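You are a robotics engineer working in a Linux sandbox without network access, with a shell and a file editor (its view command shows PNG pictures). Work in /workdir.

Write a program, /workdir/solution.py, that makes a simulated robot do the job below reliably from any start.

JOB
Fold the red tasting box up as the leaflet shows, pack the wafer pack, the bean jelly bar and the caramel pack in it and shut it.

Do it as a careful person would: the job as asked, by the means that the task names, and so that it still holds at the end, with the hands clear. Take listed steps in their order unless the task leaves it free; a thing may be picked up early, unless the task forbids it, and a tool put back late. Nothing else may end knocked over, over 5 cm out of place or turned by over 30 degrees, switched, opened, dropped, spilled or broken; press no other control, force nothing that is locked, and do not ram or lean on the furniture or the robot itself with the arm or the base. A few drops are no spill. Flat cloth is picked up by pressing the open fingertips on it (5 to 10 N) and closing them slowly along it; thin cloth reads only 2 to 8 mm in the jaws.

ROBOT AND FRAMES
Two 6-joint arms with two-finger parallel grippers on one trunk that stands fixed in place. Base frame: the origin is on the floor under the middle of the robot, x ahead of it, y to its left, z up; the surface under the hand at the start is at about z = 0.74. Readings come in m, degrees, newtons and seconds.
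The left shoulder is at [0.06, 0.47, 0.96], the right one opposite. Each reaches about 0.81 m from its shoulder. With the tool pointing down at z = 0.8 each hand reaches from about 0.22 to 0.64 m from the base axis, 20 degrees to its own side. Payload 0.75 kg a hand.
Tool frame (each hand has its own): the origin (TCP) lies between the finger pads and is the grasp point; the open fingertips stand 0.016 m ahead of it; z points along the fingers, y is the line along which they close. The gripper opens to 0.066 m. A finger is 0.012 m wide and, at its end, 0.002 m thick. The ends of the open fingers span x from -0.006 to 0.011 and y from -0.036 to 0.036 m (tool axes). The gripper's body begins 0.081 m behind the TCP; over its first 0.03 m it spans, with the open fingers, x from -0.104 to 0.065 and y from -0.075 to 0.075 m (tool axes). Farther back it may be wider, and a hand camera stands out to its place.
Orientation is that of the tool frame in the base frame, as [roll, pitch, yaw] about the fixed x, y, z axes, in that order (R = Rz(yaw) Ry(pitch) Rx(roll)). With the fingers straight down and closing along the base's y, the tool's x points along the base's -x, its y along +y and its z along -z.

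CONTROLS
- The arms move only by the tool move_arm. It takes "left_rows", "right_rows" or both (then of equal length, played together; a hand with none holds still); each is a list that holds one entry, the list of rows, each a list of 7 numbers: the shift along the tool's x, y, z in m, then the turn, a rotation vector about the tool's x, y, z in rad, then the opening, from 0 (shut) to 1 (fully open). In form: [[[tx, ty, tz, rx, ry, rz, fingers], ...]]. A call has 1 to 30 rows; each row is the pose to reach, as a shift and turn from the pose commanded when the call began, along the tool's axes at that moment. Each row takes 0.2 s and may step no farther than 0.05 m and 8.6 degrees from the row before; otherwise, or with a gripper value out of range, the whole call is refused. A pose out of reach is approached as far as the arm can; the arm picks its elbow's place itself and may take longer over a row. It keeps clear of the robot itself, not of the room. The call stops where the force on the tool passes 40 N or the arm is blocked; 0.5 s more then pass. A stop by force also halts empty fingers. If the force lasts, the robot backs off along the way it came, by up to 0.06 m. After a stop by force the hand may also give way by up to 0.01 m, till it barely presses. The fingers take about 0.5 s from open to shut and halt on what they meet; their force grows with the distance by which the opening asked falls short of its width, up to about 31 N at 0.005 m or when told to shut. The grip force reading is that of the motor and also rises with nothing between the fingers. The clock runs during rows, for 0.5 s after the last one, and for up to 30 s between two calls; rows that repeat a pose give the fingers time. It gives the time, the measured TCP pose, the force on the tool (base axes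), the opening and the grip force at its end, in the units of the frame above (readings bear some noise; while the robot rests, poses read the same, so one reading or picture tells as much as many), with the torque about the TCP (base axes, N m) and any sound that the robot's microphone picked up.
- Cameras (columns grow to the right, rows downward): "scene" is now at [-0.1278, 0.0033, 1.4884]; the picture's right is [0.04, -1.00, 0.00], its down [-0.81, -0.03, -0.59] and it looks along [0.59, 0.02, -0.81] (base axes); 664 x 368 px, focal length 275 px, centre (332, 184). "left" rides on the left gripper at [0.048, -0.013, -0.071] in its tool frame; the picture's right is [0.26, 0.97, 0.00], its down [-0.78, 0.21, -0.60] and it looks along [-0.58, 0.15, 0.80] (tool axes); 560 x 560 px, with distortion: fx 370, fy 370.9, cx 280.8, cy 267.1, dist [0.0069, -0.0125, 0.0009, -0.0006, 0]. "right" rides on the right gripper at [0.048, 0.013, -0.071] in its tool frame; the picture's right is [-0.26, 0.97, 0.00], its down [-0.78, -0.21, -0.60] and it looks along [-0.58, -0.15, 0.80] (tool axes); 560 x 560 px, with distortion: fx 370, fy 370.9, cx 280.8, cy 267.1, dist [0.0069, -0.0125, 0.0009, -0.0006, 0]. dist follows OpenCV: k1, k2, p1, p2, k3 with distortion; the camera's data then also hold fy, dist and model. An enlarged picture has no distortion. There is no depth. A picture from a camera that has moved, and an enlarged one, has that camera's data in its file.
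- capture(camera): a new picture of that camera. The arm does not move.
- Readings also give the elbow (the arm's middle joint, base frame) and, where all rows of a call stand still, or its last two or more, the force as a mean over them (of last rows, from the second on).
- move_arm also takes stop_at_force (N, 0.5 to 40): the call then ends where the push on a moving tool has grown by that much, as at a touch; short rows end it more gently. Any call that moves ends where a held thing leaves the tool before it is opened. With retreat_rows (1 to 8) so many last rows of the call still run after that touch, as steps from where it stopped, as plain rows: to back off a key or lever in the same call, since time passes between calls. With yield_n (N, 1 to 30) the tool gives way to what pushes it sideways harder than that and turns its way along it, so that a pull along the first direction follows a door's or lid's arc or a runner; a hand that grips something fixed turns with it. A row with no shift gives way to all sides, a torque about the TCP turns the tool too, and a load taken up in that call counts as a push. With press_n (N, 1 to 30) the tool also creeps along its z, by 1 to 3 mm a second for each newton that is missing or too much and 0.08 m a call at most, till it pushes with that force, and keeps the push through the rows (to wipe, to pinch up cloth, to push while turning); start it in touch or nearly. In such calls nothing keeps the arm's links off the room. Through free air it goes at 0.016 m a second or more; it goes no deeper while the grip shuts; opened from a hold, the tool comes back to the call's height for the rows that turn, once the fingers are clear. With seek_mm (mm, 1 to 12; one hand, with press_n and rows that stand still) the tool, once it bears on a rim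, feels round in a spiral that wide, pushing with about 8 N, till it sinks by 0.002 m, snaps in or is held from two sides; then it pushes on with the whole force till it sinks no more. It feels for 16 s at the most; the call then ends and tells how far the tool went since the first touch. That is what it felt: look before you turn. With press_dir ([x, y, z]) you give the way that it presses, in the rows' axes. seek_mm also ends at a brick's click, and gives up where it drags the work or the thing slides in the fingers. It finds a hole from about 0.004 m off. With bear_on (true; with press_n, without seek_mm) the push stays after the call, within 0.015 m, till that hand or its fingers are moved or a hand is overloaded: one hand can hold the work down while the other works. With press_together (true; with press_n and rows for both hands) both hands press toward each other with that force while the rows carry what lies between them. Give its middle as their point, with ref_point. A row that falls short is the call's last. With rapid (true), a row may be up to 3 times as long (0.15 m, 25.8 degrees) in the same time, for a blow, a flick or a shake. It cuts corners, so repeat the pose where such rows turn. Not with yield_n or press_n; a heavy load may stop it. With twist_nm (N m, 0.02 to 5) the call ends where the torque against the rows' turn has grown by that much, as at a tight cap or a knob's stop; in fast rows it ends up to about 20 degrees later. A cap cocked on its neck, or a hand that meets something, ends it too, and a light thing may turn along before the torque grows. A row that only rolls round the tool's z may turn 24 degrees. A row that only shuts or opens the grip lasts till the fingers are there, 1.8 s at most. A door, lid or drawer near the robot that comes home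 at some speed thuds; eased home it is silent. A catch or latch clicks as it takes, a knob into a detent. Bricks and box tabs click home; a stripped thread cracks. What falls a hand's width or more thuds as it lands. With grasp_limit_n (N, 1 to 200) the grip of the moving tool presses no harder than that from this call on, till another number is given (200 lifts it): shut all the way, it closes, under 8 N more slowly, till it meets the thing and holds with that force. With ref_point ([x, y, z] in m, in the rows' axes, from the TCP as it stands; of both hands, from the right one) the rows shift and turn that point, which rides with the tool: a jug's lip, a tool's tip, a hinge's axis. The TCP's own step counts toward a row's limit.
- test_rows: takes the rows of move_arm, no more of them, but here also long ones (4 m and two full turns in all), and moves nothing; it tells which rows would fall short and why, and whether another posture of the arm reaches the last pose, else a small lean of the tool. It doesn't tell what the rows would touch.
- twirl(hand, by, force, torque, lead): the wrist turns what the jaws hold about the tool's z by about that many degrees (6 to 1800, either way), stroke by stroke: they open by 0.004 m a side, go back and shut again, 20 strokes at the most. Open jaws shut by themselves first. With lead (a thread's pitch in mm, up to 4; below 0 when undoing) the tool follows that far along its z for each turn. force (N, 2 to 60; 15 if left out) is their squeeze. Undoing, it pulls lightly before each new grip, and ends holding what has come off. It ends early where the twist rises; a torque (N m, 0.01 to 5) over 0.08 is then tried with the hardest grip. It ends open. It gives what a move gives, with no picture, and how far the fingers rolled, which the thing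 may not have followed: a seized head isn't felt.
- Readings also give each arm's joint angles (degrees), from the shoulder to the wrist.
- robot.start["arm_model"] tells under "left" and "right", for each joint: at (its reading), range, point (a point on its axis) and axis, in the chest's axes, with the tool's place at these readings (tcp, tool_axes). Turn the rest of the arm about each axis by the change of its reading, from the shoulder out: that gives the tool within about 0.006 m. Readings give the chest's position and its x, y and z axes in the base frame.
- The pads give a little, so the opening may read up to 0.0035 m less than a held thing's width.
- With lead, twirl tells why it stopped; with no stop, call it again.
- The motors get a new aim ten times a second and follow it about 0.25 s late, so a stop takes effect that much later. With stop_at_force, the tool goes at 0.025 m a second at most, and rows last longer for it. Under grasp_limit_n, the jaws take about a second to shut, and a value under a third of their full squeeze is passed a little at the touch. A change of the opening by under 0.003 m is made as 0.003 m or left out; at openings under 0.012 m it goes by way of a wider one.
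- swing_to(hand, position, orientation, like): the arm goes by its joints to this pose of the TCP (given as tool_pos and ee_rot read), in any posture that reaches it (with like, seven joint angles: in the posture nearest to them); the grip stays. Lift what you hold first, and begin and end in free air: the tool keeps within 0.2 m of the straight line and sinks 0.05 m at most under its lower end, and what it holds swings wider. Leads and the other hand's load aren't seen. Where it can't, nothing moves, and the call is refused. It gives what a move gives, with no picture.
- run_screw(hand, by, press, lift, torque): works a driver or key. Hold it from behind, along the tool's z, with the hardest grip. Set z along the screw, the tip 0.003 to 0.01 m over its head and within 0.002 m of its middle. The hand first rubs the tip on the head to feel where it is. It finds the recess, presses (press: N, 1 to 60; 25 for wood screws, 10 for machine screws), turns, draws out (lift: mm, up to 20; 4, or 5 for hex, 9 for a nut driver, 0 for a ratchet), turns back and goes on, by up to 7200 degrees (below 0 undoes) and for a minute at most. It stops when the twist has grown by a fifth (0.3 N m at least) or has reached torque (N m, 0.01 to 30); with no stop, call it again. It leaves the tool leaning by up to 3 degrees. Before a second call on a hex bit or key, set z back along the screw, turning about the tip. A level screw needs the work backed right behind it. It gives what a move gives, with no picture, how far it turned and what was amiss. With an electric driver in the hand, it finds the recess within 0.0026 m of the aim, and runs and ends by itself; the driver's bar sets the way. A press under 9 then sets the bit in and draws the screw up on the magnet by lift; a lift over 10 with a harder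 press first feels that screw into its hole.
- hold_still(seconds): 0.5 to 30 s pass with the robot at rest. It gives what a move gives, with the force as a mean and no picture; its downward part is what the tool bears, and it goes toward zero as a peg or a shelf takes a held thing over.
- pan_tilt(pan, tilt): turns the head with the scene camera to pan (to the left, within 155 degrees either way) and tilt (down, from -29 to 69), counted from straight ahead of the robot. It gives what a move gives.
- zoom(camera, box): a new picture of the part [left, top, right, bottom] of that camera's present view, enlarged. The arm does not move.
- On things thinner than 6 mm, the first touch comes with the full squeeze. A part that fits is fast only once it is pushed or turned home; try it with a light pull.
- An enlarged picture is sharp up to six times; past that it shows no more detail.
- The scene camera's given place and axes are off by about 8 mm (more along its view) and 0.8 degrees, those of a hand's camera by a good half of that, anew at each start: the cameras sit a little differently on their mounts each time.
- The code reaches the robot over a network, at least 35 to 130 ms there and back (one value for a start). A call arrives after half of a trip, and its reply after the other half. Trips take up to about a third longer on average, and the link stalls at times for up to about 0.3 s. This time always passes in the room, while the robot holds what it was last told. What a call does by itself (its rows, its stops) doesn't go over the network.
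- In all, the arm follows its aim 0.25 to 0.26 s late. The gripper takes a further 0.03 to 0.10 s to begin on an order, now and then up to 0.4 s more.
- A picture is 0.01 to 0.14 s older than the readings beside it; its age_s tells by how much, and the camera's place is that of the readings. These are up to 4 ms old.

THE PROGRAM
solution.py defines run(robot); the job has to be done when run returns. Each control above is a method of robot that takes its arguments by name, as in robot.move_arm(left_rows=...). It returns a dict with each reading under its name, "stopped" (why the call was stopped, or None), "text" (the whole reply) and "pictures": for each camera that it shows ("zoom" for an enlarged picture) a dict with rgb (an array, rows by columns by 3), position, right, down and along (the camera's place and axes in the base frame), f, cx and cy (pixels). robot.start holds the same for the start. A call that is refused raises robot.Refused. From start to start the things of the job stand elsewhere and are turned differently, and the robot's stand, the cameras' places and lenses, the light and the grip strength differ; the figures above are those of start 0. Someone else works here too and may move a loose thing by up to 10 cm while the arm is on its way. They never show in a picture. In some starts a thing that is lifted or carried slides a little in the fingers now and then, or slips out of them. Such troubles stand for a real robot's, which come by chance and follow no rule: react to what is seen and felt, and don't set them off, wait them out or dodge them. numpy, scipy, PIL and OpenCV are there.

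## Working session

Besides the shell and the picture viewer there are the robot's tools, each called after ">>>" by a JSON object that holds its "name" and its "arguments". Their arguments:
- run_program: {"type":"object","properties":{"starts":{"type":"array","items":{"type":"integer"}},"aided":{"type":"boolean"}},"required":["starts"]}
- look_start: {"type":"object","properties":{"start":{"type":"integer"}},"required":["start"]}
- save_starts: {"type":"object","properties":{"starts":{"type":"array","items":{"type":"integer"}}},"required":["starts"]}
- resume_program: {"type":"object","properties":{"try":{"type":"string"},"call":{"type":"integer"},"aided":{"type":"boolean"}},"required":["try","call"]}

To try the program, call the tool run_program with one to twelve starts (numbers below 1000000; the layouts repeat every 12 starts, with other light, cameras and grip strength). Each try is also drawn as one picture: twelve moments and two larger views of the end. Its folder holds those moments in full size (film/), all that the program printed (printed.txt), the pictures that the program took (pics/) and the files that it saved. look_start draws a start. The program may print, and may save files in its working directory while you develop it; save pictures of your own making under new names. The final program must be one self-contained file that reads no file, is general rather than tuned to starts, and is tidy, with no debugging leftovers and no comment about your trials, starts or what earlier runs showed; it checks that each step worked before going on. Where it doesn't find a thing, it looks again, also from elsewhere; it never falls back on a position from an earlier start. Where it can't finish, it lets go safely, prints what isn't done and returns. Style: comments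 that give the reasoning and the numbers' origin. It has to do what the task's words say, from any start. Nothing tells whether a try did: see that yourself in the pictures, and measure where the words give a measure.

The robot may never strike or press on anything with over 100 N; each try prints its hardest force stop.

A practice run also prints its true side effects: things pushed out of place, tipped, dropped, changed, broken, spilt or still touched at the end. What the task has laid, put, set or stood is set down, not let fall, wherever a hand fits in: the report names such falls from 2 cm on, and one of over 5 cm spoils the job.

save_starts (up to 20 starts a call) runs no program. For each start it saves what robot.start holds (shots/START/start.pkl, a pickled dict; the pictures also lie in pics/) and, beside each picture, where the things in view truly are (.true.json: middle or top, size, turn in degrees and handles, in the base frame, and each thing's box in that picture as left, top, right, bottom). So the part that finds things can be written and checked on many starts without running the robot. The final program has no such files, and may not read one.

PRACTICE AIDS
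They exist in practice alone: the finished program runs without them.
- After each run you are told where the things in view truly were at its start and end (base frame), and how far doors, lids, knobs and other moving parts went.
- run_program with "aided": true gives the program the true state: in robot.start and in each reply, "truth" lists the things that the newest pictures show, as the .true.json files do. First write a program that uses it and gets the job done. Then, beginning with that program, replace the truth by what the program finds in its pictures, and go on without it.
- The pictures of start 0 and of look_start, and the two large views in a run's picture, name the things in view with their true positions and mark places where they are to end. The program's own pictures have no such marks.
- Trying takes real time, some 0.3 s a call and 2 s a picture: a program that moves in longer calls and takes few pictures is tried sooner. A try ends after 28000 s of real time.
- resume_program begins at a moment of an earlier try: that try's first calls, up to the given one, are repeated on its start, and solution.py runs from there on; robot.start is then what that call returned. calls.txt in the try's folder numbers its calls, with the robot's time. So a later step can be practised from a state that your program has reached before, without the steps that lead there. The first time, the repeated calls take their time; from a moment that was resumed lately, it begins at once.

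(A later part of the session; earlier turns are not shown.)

```bash
cd /workdir && ls -la . dev && wc -l dev/*.py
```

```text
.:
total 37384
drwxr-xr-x  8 agent agent     4096 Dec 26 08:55 .
drwxr-xr-x 22 root  root      4096 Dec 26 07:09 ..
drwxr-xr-x  2 agent agent     4096 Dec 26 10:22 __pycache__
-rw-r--r--  1 agent agent     2318 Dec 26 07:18 cal1.py
-rw-r--r--  1 agent agent   104538 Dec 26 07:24 cal2.pkl
-rw-r--r--  1 agent agent     3183 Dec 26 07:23 cal2.py
-rw-r--r--  1 agent agent     1956 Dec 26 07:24 cal3.py
-rw-r--r--  1 agent agent     1716 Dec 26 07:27 cal4.py
drwxr-xr-x  2 agent agent     4096 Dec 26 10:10 dev
-rw-r--r--  1 agent agent     3579 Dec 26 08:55 dry.py
-rw-r--r--  1 agent agent      748 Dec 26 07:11 dump.py
-rw-r--r--  1 agent agent      204 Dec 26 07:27 dv.py
-rw-r--r--  1 agent agent     1056 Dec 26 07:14 geo.py
-rw-r--r--  1 agent agent      917 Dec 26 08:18 hv.py
-rw-r--r--  1 agent agent      934 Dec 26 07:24 lag.py
-rw-r--r--  1 agent agent     1061 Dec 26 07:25 lag2.py
-rw-r--r--  1 agent agent      920 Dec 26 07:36 lag3.py
-rw-r--r--  1 agent agent      931 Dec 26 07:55 lag4.py
-rwxr-xr-x  1 agent agent      132 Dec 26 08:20 mk
-rw-r--r--  1 agent agent      603 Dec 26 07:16 mont.py
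-rw-r--r--  1 agent agent     1156 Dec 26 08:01 ov.py
drwxr-xr-x  2 agent agent     4096 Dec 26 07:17 pics
-rw-r--r--  1 agent agent 38016128 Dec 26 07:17 rect.npy
-rw-r--r--  1 agent agent     1631 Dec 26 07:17 rect.py
drwxr-xr-x 47 agent agent     4096 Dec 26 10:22 runs
drwxr-xr-x 14 agent agent     4096 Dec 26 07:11 shots
-rw-r--r--  1 agent agent    33849 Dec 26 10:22 solution.py
drwxr-xr-x  3 agent agent     4096 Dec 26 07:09 start0
-rw-r--r--  1 agent agent      761 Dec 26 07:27 top.py

dev:
total 136
drwxr-xr-x 2 agent agent  4096 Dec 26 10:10 .
drwxr-xr-x 8 agent agent  4096 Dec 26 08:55 ..
-rw-r--r-- 1 agent agent   518 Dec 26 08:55 base.py
-rw-r--r-- 1 agent agent 18361 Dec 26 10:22 box.py
-rw-r--r-- 1 agent agent 10845 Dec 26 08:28 box_old.py
-rw-r--r-- 1 agent agent   254 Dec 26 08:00 c0.py
-rw-r--r-- 1 agent agent   259 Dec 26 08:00 c11.py
-rw-r--r-- 1 agent agent   257 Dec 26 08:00 c5.py
-rw-r--r-- 1 agent agent  1377 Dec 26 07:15 e1.py
-rw-r--r-- 1 agent agent  2232 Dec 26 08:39 e10.py
-rw-r--r-- 1 agent agent  2037 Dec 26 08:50 e11.py
-rw-r--r-- 1 agent agent  1789 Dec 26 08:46 e12.py
-rw-r--r-- 1 agent agent  1218 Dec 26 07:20 e2.py
-rw-r--r-- 1 agent agent  1614 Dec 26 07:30 e3.py
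-rw-r--r-- 1 agent agent  1081 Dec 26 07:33 e4.py
-rw-r--r-- 1 agent agent  1140 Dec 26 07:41 e5.py
-rw-r--r-- 1 agent agent  1937 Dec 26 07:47 e6.py
-rw-r--r-- 1 agent agent  1301 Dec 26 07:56 e7.py
-rw-r--r-- 1 agent agent   307 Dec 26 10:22 e8.py
-rw-r--r-- 1 agent agent   828 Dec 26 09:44 e9.py
-rw-r--r-- 1 agent agent  2107 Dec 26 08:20 hull.py
-rw-r--r-- 1 agent agent  1854 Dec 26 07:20 kin.py
-rw-r--r-- 1 agent agent  2552 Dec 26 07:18 model.py
-rw-r--r-- 1 agent agent  3282 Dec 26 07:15 motion.py
-rw-r--r-- 1 agent agent  7893 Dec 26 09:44 rig.py
-rw-r--r-- 1 agent agent   609 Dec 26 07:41 x0.py
-rw-r--r-- 1 agent agent   612 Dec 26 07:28 x5.py
   13 dev/base.py
  278 dev/box.py
  166 dev/box_old.py
    2 dev/c0.py
    1 dev/c11.py
    2 dev/c5.py
   27 dev/e1.py
   32 dev/e10.py
   30 dev/e11.py
   23 dev/e12.py
   23 dev/e2.py
   31 dev/e3.py
   19 dev/e4.py
   18 dev/e5.py
   33 dev/e6.py
   24 dev/e7.py
    7 dev/e8.py
   14 dev/e9.py
   35 dev/hull.py
   32 dev/kin.py
   46 dev/model.py
   64 dev/motion.py
  127 dev/rig.py
   11 dev/x0.py
   11 dev/x5.py
 1069 total
```

```bash
cd /workdir && cat dev/box.py
```

```text
Z=np.array([0,0,1.])
TRUE={'left side':'near','right side':'far','left back ear':'near_b','right back ear':'far_b','left front ear':'near_f','right front ear':'far_f','front wall':'front','wall top':'rim','inner wall':'inner','back wall':'back','lid':'lid','left lid wing':'near_w','right lid wing':'far_w','lid flap':'flap'}
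MID={'near':(-91.5,0),'far':(91.5,0),'near_b':(-116.8,78.2),'far_b':(116.8,78.2),'near_f':(-116.8,-78.2),'far_f':(116.8,-78.2),'front':(0,-81.5),'rim':(0,-130.6),'inner':(0,-137.5),'back':(0,81.5),'lid':(0,130.6),'near_w':(-87.1,207.4),'far_w':(87.1,207.4),'flap':(0,283.6)}
QUIET={}
class Box:
    def __init__(s): s.p=np.zeros(3); s.R=np.eye(3); s.ang={n:0.0 for n in HINGES}
    def frames(s,**ang): return panel_frames(s.R,s.p,{**s.ang,**ang})
    def at(s,u,v,z=0,panel='floor',**ang):
        R,p=s.frames(**ang)[panel]; return p+R@np.array([u,v,z])/1000
    def crease(s,name,along,**ang):
        par,pt,ax,_=PANELS[name]; R,p=s.frames(**ang)[par]; ax=np.array(ax,float)
        c=np.array([pt[0],pt[1],0])+np.abs(ax)*along
        return p+R@c/1000,R@np.cross(Z,ax),R[:,2],R@ax
    def from_truth(s,truth):
        A=[];B=[]; piv={}
        for t in truth:
            if t['name']=='red tasting box': c=np.array(t['centre']); yaw=t['yaw']; s.tilt=t['tilt']
            n=TRUE.get(t['name'][16:])
            if n: s.ang[n]=t['now']; piv[n]=t['pivot']
        F=panel_frames(np.eye(3),np.zeros(3),s.ang)
        for n,pv in piv.items():
            R,p=F[n]; A.append((p+R@np.array([*MID[n],0])/1000)[:2]); B.append(pv[:2])
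        if len(A)<3: print('few parts'); return
        A=np.array(A);B=np.array(B); a=A-A.mean(0); b=B-B.mean(0)
        th=np.arctan2((a[:,0]*b[:,1]-a[:,1]*b[:,0]).sum(),(a*b).sum()); s.R=rz(th)
        s.p=np.array([*(B.mean(0)-s.R[:2,:2]@A.mean(0)),0.7415])
    def __str__(s): return f"{s.p[0]*1000:.0f},{s.p[1]*1000:.0f},{np.degrees(np.arctan2(s.R[1,0],s.R[0,0])):.1f} "+' '.join(f'{n}={a:.0f}' for n,a in s.ang.items() if abs(a-QUIET.get(n,0))>1.5)
class Way:
    def __init__(s,h,keys,cost=0.0,**more): s.h=h; s.keys=keys; s.cost=cost; s.checked=False; s.__dict__.update(more)
    def parts(s): return [hand_parts(p,R,g*GAP) for p,R,g,*_ in s.keys]
def tight(gap,want=0.010): return max(0,1000*(want-gap))**2/4
class Job:
    def __init__(s,robot):
        globals()['JOB']=s; s.g=g=Rig(robot); s.box=Box()
        for h in HANDS: g.arm[h].cal=np.array(CAL[h]); g.arm[h].goal=g.pose(h)
        g.truth=s.state
        s.cam=g.call('capture',camera='scene')['pictures']['scene']; s.look()
    def state(s):
        s.seen=Box(); s.seen.ang=dict(getattr(s,'lastang',s.box.ang)); s.seen.from_truth(s.g.last.get('truth',[])); s.lastang=s.seen.ang
        return str(s.seen)
    def look(s):
        s.state()
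        if s.seen.p[2]: s.box=s.seen
    def park(s,*hands):
        for h in hands or HANDS:
            spot=np.array([0.30,0.47 if h=='left' else -0.45,0.98])
            if np.linalg.norm(s.g.arm[h].goal[0]-spot)>0.01: s.rise(h); s.g.swing(h,spot,DOWN)
    def above(s,h,p,R,q,z=0.88):
        for k in (0.3,.6,1,1.5):
            top=np.array([*(p[:2]+k*0.1*unit(SH[h][:2]-p[:2])),max(z,p[2])])
            try: s.g.arm[h].solve(top,R,q); return top
            except ValueError: pass
        raise ValueError('no way up')
    def rise(s,h):
        a=s.g.arm[h]; p,R=a.goal
        if p[2]<0.875: s.g.go(h,s.above(h,p,R,a.q),R,F=np.zeros(3),step=0.03)
    def reachable(s,ways):
        out=[]
        for w in ways:
            r=s.g.arm[w.h].plan(w.keys)
            if r: w.cost+=r[0]; w.q=r[1]; out.append(w)
        if not out: raise ValueError('no way to reach')
        return sorted(out,key=lambda w:w.cost)
    def check(s,w):
        if not w.checked:
            w.checked=True; w.solids=w.parts()
            w.cost+=max(sum(tight(x) for x in room_gap(A)) for A in w.solids)
            for F in getattr(w,'avoid',()):
                w.cost+=max(tight(min(card_gaps(A,F).values(),default=1),0.006) for A in w.solids)
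        return w.cost
    def choose(s,ways):
        best=None
        for w in s.reachable(ways):
            if best and w.cost>=best.cost: break
            if s.check(w)<(best.cost if best else np.inf): best=w
        s.tell(best); return best
    def pair(s,first,second):
        best=(np.inf,); second=s.reachable(second)
        for _,a,b in sorted(((a.cost+b.cost,a,b) for a in s.reachable(first) for b in second),key=lambda x:x[0]):
            if _>=best[0]: break
            cost=s.check(a)+s.check(b)
            if cost<best[0]:
                gap=min(hands_gap(A,B) for A in a.solids for B in b.solids); cost+=tight(gap,0.02)
                if cost<best[0]: best=(cost,a,b,gap)
        print('PLAN gap',round(best[3]*1000),round(best[0])); return best[1],best[2],best[0]
    def tell(s,w): R=w.keys[-1][1]; print('PLAN',w.h,round(w.cost,1),getattr(w,'tag',''),'z',R[:,2].round(1),'x',R[:,0].round(1))
    def enter(s,*ways):
        g=s.g
        for w in ways:
            p,R,grip=w.keys[0][:3]; s.rise(w.h); g.arm[w.h].width=None; g.arm[w.h].at=0
            g.swing(w.h,s.above(w.h,p,R,w.q),R,w.q)
        g.move({w.h:[(w.keys[0][0]+Z*max(0,0.84-w.keys[0][0][2]),*w.keys[0][1:3]),w.keys[0][:3]] for w in ways},step=0.03,grasp_limit_n=200)
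        for w in ways: g.settle(w.h)
def tipped(tip,R,w=0.0,side=0):
    return tip-TIP*R[:,2]-side*w/2*R[:,1],R,w/GAP
def holds(J,h,spots,away,panel='floor',leans=(0,10,20,30,40),w=0.05,avoid=(),rolls=(0,180)):
    ways=[]; b=J.box
    for i,(u,v) in enumerate(spots):
        for lean in leans:
            for roll in rolls:
                a=np.radians(lean); R=frame(-Z*np.cos(a)-away*np.sin(a),np.cross(Z,away))@rz(np.radians(roll))
                tip=b.at(u,v); tip[2]=0.743+0.006*np.sin(a)
                ways.append(Way(h,[tipped(tip+Z*0.006,R,w),tipped(tip,R,w)],2*i+lean/10,tag=(u,v,lean,roll),avoid=avoid))
    return ways
def press(J,w,N=10):
    J.g.move({w.h:[(*w.keys[1],-Z*k*N) for k in(0,.5,1)]},step=0.008)
def unpress(J,w):
    J.g.move({w.h:[(*w.keys[1],np.zeros(3)),(w.keys[1][0]+Z*0.02,*w.keys[1][1:]),(w.keys[1][0]+Z*0.07,*w.keys[1][1:])]},step=0.03)
def leaning(n,up,phi,lean,toward,sign):
    a,l=np.radians([phi,lean]); y=n*np.cos(a)+up*np.sin(a); z=n*np.sin(a)-up*np.cos(a)
    return frame(z*np.cos(l)-toward*np.sin(l),sign*y)
# panel: outward direction in the flat blank, distance of its free edge, creases that bend
EDGE={'near':((-1,0),140.8),'far':((1,0),140.8),'near_w':((-1,0),128),'far_w':((1,0),128),'flap':((0,1),324),'inner':((0,-1),183.8)}
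OPEN=0.045
class Pad(Way):
    def __init__(s,J,h,name,along,lean,toward,sign,cost,states):
        s.box=b=J.box; s.name=name; s.lean=lean; s.toward=toward; s.sign=sign; s.tag=(along,lean)
        d,far=EDGE[name]; s.d=np.array([*d,0.]); s.edge=(s.d*far+np.abs(s.d[[1,0,2]])*along)/1000; s.n=b.R@s.d
        keys=[s.at({},out=7,rise=12),s.at({},out=7)]+[s.at(x) for x in states]
        if s.slope({})<4: keys.append(s.lift(LIFT[name]))
        Way.__init__(s,h,keys,cost)
    def place(s,ang):
        R,p=s.box.frames(**ang)[s.name]; return p+R@s.edge-T2*R[:,2],R@s.d,R[:,2]
    def slope(s,ang):
        e=s.place(ang)[1]; return (np.degrees(np.arctan2(e[2],e@s.n))+45)%360-45
    def at(s,ang,out=0,rise=0,deep=12,phi=None):
        E,e,m=s.place(ang); th=s.slope(ang); w=np.interp(th,(50,110),(OPEN,0.014)); phi=-6 if phi is None else phi; f=np.radians(phi)
        R=leaning(s.n,Z,phi,s.lean,s.toward,s.sign); z=s.n*np.sin(f)-Z*np.cos(f); y=s.n*np.cos(f)+Z*np.sin(f)
        low=0.740+0.005*abs(R[2,0])
        tip=E+z*min(deep/1000,(E[2]-low)/np.cos(f)) if th-phi<90 else E-e*deep/1000
        return tipped(tip+(out*y+rise*Z)/1000,R,w,s.sign)
    def lift(s,ang,out=0,rise=0):
        p,R,g=s.at({},out,rise); E0=s.place({})[0]; E=s.place(ang)[0]
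        turn=rotv(np.cross(s.n,Z)*np.radians(0.7*min(30,s.slope(ang)-s.slope({}))))
        return E+turn@(p-E0),turn@R,g
    def force(s,ang,along,across):
        _,e,m=s.place(ang); return -along*e+across*m
LIFT={'near':{'near':30},'far':{'far':30},'near_w':{'near_w':30},'far_w':{'far_w':30},'flap':{'flap':30},'inner':{'front':7,'rim':19,'inner':17}}
def pads(J,h,name,spots,leans,toward,states):
    return [Pad(J,h,name,along,lean,toward,sign,2*i+abs(lean)/3,states) for i,along in enumerate(spots) for lean in leans for sign in (1,-1)]
def between(a,b,f): return {k:a[k]+(b[k]-a[k])*f for k in b}
def sprung(ang,now): return {k:max(now[k],0.58*(x-12)) for k,x in ang.items()}
def report(J,S,t):
    g=J.g; J.state(); p,R=g.pose(S.h); tip=p+TIP*R[:,2]+S.sign*g.r[S.h+'_grip_width']/2*R[:,1]; Rf,pf=J.seen.frames()[S.name]; x=((tip-pf)@Rf-S.edge)*1000
    print(g.n,t,'r%.1f ov%.1f'%(x@S.d,1.5-x[2]),'f',g.r[S.h+'_gripper_force'],'e',*np.round((p-g.arm[S.h].goal[0])*1000).astype(int),J.seen)
def braced(J,S,H,way,**k):
    way=[x if len(x)>3 else (*x,np.zeros(3)) for x in way]
    return J.g.move({S.h:way,H.h:[(*H.keys[1],-H.N*Z-0.55*x[3]*[1,1,0]) for x in way]},**k)
def prise(J,S,H,N=17):
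    g=J.g; top=LIFT[S.name]; now={k:J.box.ang[k] for k in top}; zero=np.zeros(3)
    for i in range(2):
        braced(J,S,H,[S.at({},4,3),(*S.at({},3),-5*Z),(*S.at({}),-4*Z-3*S.n),(*S.at({}),-4*Z-10*S.n),(*S.at({}),-4*Z-N*S.n)],step=0.01); report(J,S,'load')
        way=[between(now,top,f) for f in(.25,.5,.75,1)]
        braced(J,S,H,[(*S.lift(x),S.force(x,N,min(3,1.5*(j+1)))) for j,x in enumerate(way)],turn=8); report(J,S,'lift')
        held=g.r[S.h+'_gripper_force']>2
        braced(J,S,H,[(*S.lift(x),S.force(x,n if held else 0,0)) for x,n in zip(way[-2::-1],(12,8,3))]+[S.lift(way[0],7,2),S.at({},7,4)],turn=8); report(J,S,'down')
        if held: break
    J.box.ang.update(sprung({k:x-4 for k,x in top.items()},now))
def sweep(J,S,H,states):
    g=J.g; now={k:J.box.ang[k] for k in states[0]}; way=[]; N=np.interp(S.slope({}),(8,20,60),(14,7,2))
    braced(J,S,H,[S.at({},6),(*S.at({},3),-3*Z*(S.slope({})<12)),(*S.at({}),-N*S.n)],step=0.01); report(J,S,'touch')
    for a,b in zip([now]+states,states):
        n=1+int(abs(S.slope(b)-S.slope(a))/11); part=[between(a,b,(j+1)/n) for j in range(n)]; way+=part
        braced(J,S,H,[(*S.at(x),S.force(x,np.interp(S.slope(x),(20,70),(N,0)),3.5)) for x in part]); report(J,S,[round(x) for x in b.values()])
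    return way
def ease(J,S,H,way):
    rest=S.slope(sprung(way[-1],J.box.ang)); back=[x for x in way[::-1] if S.slope(x)>rest-12]
    braced(J,S,H,[S.at(x) for x in back[2:-1:2]+back[-1:]]+[S.at(back[-1],6),S.at(back[-1],6,30)]); report(J,S,'off')
def turn_up(J,S,H,states):
    flat=S.place({})[0][2]<0.744
    J.enter(H,S); H.N=22 if flat else 16; press(J,H,H.N); J.g.arm[S.h].at=S.sign
    if flat: prise(J,S,H)
    return sweep(J,S,H,states)
def standing(J,*states,but=()):
    return [{k:F for k,F in J.box.frames(**x).items() if k not in but and F[0][2,2]<0.97} for x in states]
def fold_side(J,name):
    U,V=J.box.R[:,0],J.box.R[:,1]; s=1 if name=='far' else -1; states=[{name:x} for x in(50,100,142) if x>J.box.ang[name]]
    avoid=[x for x in standing(J,{},states[-1]) if x]; best=None
    for h,o,k in(('left','right',1),('right','left',-1)):
        try: pair=J.pair(pads(J,h,name,(k*45,k*60),(0,10,20,30),k*V,states),[w for away in(-k*V,unit(-k*V-s*U)) for w in holds(J,o,[(-s*20,-k*25),(-s*20,-k*45)],away,avoid=avoid)])
        except ValueError: continue
        if best is None or pair[2]<best[2]: best=pair
    S,H,_=best; J.tell(S); J.tell(H)
    way=turn_up(J,S,H,states); x={name:148}
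    J.g.move({S.h:[(*S.at(x),S.force(x,0,8))]}); J.g.call('hold_still',seconds=12); J.g.show(S.h,'dwell')
    ease(J,S,H,way); unpress(J,H)
def fold_lid_part(J,name,top):
    b=J.box; U,V=b.R[:,0],b.R[:,1]; states=[{name:x} for x in(50,100,top) if x>b.ang[name]]; avoid=standing(J,{},states[-1])
    back=unit([*(SH['right']-b.at(0,190))[:2],0]); s={'near_w':-1,'far_w':1,'flap':0}[name]
    ways=pads(J,'left',name,(235,250) if s else (0,),(0,8) if s else (0,),V if s else U,states)
    spots=[(-s*u,v) for u in (20,45) for v in(195,175)] if s else [(0,190),(0,180)]
    S,H,_=J.pair(ways,[w for away in(-V,back) for w in holds(J,'right',spots,away,leans=(30,38),w=0.04 if s else 0,avoid=avoid,rolls=(0,180) if s else range(0,360,45))]); J.tell(S); J.tell(H)
    way=turn_up(J,S,H,states); J.g.call('hold_still',seconds=10); J.g.show(S.h,'dwell')
    ease(J,S,H,way); unpress(J,H)
class Pinch(Way):
    def __init__(s,J,h,name,point,into,sign,cost,states,w=0.04,back=0.025):
        s.box=J.box; s.name=name; s.point=np.array([*point,0])/1000; s.into=unit([*into,0]); s.sign=sign; s.states=states; s.tag=(point,into,sign)
        Way.__init__(s,h,[s.at(states[0],w,back)]+[s.at(states[0],w)]+[s.at(x) for x in states[1:]],cost)
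    def at(s,ang,w=0.0,back=0.0):
        R,p=s.box.frames(**ang)[s.name]; z=R@s.into
        return p+R@s.point-back*z,frame(z,s.sign*R[:,2]),w/GAP
def steps(a,b,by=12):
    n=1+int(max(abs(b[k]-a[k]) for k in b)/by); return [between(a,b,(j+1)/n) for j in range(n)]
def fold_ear(J,name,top=147):
    g=J.g; b=J.box; V=b.R[:,1]; k=1 if name.endswith('b') else -1; h,o=('left','right') if k>0 else('right','left')
    side=name[:-2]; s=1 if side=='far' else -1; rest=0.63*(top-12)
    states=[{side:88,name:x} for x in(b.ang[name],50,100,top)]
    ways=[Pinch(J,h,name,(s*138,k*(78.2+36)),(-s*np.cos(t),k*np.sin(t)),sign,abs(t)*20,states,w=0.05) for t in np.radians((0,8,-8)) for sign in(1,-1)]
    S,H,_=J.pair(ways,holds(J,o,[(0,-k*40),(0,-k*60),(-s*30,-k*50)],-k*V,avoid=standing(J,{}))); J.tell(S); J.tell(H)
    J.enter(H,S); press(J,H,10)
    g.move({h:[S.keys[1]]}); g.move({h:[S.at(states[0])]},grasp_limit_n=20); g.arm[h].width=0.05
    for a,c in zip(states,states[1:]): g.move({h:[S.at(x) for x in steps(a,c)]},turn=8)
    g.call('hold_still',seconds=8); end={side:88,name:rest}
    g.move({h:[S.at(x) for x in steps(states[-1],end)]},turn=8); g.arm[h].width=None
    g.move({h:[S.at(end,0.035),S.at(end,0.035,0.024)]}); g.show(h,'off'); unpress(J,H)
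CHAIN=('front','rim','inner')
def chain_at(*a): return dict(zip(CHAIN,a))
def raise_front(J):
    U,V=J.box.R[:,0],J.box.R[:,1]; states=[chain_at(*a) for a in((30,20,18),(60,25,22),(88,32,28))]
    S,H,_=J.pair(pads(J,'right','inner',(0,),(0,10),U,states),holds(J,'left',[(0,20),(0,45),(0,65)],V,w=0.02,avoid=standing(J,{}))); J.tell(S); J.tell(H)
    ease(J,S,H,turn_up(J,S,H,states)); unpress(J,H)
class Roll(Way):
    def __init__(s,J,h,sign):
        s.box=J.box; s.sign=sign; now={k:J.box.ang[k] for k in CHAIN}
        s.stages=[(now,-25,52,42),(chain_at(88,26,22),-25,52,42),(chain_at(88,60,25),-25,60,42),(chain_at(88,95,26),-15,60,42),(chain_at(89,97,45),-5,48,42),(chain_at(89,97,62),2,34,42)]
        first=s.at(*s.stages[0],out=10)
        Way.__init__(s,h,[(first[0]+Z*0.02,*first[1:]),first]+[s.at(*x) for x in s.stages[1:]]+[tipped(s.box.at(0,-78,9),leaning(-s.box.R[:,1],Z,0,0,Z,sign))])
    def at(s,ang,phi,w,r,out=0):
        F,p=s.box.frames(**ang)['inner']; V=s.box.R[:,1]; m=F[:,2]; R=leaning(-V,Z,phi,0,V,s.sign); point=p+F@np.array([0,-0.1375-r/1000,-T2])
        tip=point-m*0.02; P=SHEETS['inner']@F.T+p; lead='f-' if s.sign>0 else 'f+'
        for i in range(6): tip=tip+m*(gap_to(hand_parts(*tipped(tip,R,w/1000,-s.sign)[:2],w/1000)[lead],P)-T2)
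        return tipped(tip-m*out/1000,R,w/1000,-s.sign)
def roll_front(J):
    g=J.g; V=J.box.R[:,1]
    S,H,_=J.pair([Roll(J,'right',sign) for sign in(1,-1)],holds(J,'left',[(0,20),(0,35),(0,50),(0,65)],V,w=0.02,avoid=standing(J,{}))); J.tell(S); J.tell(H)
    J.enter(H,S); press(J,H,16); h=S.h; g.arm[h].at=-S.sign; g.move({h:[S.keys[1]]})
    def show(t):
        p,R=g.pose(h); tip=p+TIP*R[:,2]-S.sign*g.r[h+'_grip_width']/2*R[:,1]; J.state(); F,o=J.seen.frames()['inner']
        g.show(h,f'{t} r{-((tip-o)@F)[1]*1000-137.5:.1f} z{tip[2]*1000-743:.1f}')
    for (a,*x0),(c,*x1) in zip(S.stages,S.stages[1:]):
        n=1+int(abs(sum(c.values())-sum(a.values()))/12); way=[]
        for f in np.arange(1,n+1)/n:
            x=between(a,c,f); m=J.box.frames(**x)['inner'][0][:,2]
            way.append((*S.at(x,*(np.array(x0)*(1-f)+np.array(x1)*f)),m*np.interp(sum(x.values()),(60,90,200),(1,3,4.5))))
        g.move({h:way}); show(list(c.values()))
    p,R,w=S.keys[-2]; tip=J.box.at(0,-73,12); g.arm[h].width=0.2
    def rock(phi): return tipped(tip,leaning(-V,Z,phi,0,Z,S.sign))
    g.move({h:[(*rock(2),-4*V-3*Z)]*3},grasp_limit_n=200); show('shut'); tip=J.box.at(0,-77,12)
    for phi in(-12,4,-12,4):
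        r=g.move({h:[(*rock(phi),0*Z)]*2},turn=4); show(phi)
        if phi>0 and g.r[h+'_grip_width']<0.0105: break
    p,R,_=rock(0)
    g.move({h:[(p,R,0,-6*Z),(p,R,0,-6*Z)]}); show('down'); g.arm[h].width=None
    g.move({h:[(p,R,0,0*Z),(p,R,0.4)]}); show('open')
    g.move({h:[(p+Z*0.05,R,0.6)]}); g.show(h,'up'); unpress(J,H)
def shift(J,x,y,yaw):
    g=J.g; b=J.box; goal=Box(); goal.p=np.array([x,y,b.p[2]]); goal.R=rz(np.radians(yaw)); ways=[]; up={'near':max(88,b.ang['near'])}
    for h in HANDS:
        for sign in(1,-1):
            S=Pinch(J,h,'near',(-138,0),(1,0),sign,0,[up]); S.box=goal; S.keys+=[S.at(up),S.at(up,0.04),S.at(up,0.04,0.025)]; ways.append(S)
    S=J.choose(ways); J.enter(S); g.move({S.h:[S.keys[1]]}); g.move({S.h:[(*S.keys[1][:2],0)]},grasp_limit_n=20); g.arm[S.h].width=0.05
    g.move({S.h:[S.keys[2]]},step=0.015,turn=4); g.settle(S.h); g.move({S.h:[S.keys[2]]}); g.show(S.h,'shift'); g.arm[S.h].width=None
    g.move({S.h:S.keys[3:]})
def drag(J,x,y,yaw):
    g=J.g
    for i in range(2):
        J.look(); b=J.box; goal=Box(); goal.p=np.array([x,y,b.p[2]]); goal.R=rz(np.radians(yaw))
        if max(np.linalg.norm(b.at(0,v)-goal.at(0,v)) for v in(-100,250))<0.015: return
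        ways=[J.choose([Way(h,[tipped(k.at(-30,v,1.5+dz),frame(-Z,k.R[:,1]),GAP) for k,dz in((b,15),(b,0),(goal,0),(goal,15))])]) for h,v in(('left',230),('right',-110))]
        J.enter(*ways)
        g.move({w.h:[(*w.keys[1],[0,0,0]),(*w.keys[1],-Z*4),(w.keys[2][0]+0.006*unit(w.keys[2][0]-w.keys[1][0]),*w.keys[2][1:]),(*w.keys[2],[0,0,0]),w.keys[3]] for w in ways},step=0.012); g.show('left','drag')
def see(J):
    J.park(); J.g.zoom_at(J.cam,J.box.at(0,60),0.33); J.look(); print(J.g.n,'SEE',J.box)
def resumed(robot,**ang):
    J=Job(robot); J.lastang.update(ang); QUIET.update(ang)
    for h in HANDS:
        p,R=J.g.pose(h); J.g.swing(h,p+Z*0.01,R,J.g.q(h))
    see(J); return J
```

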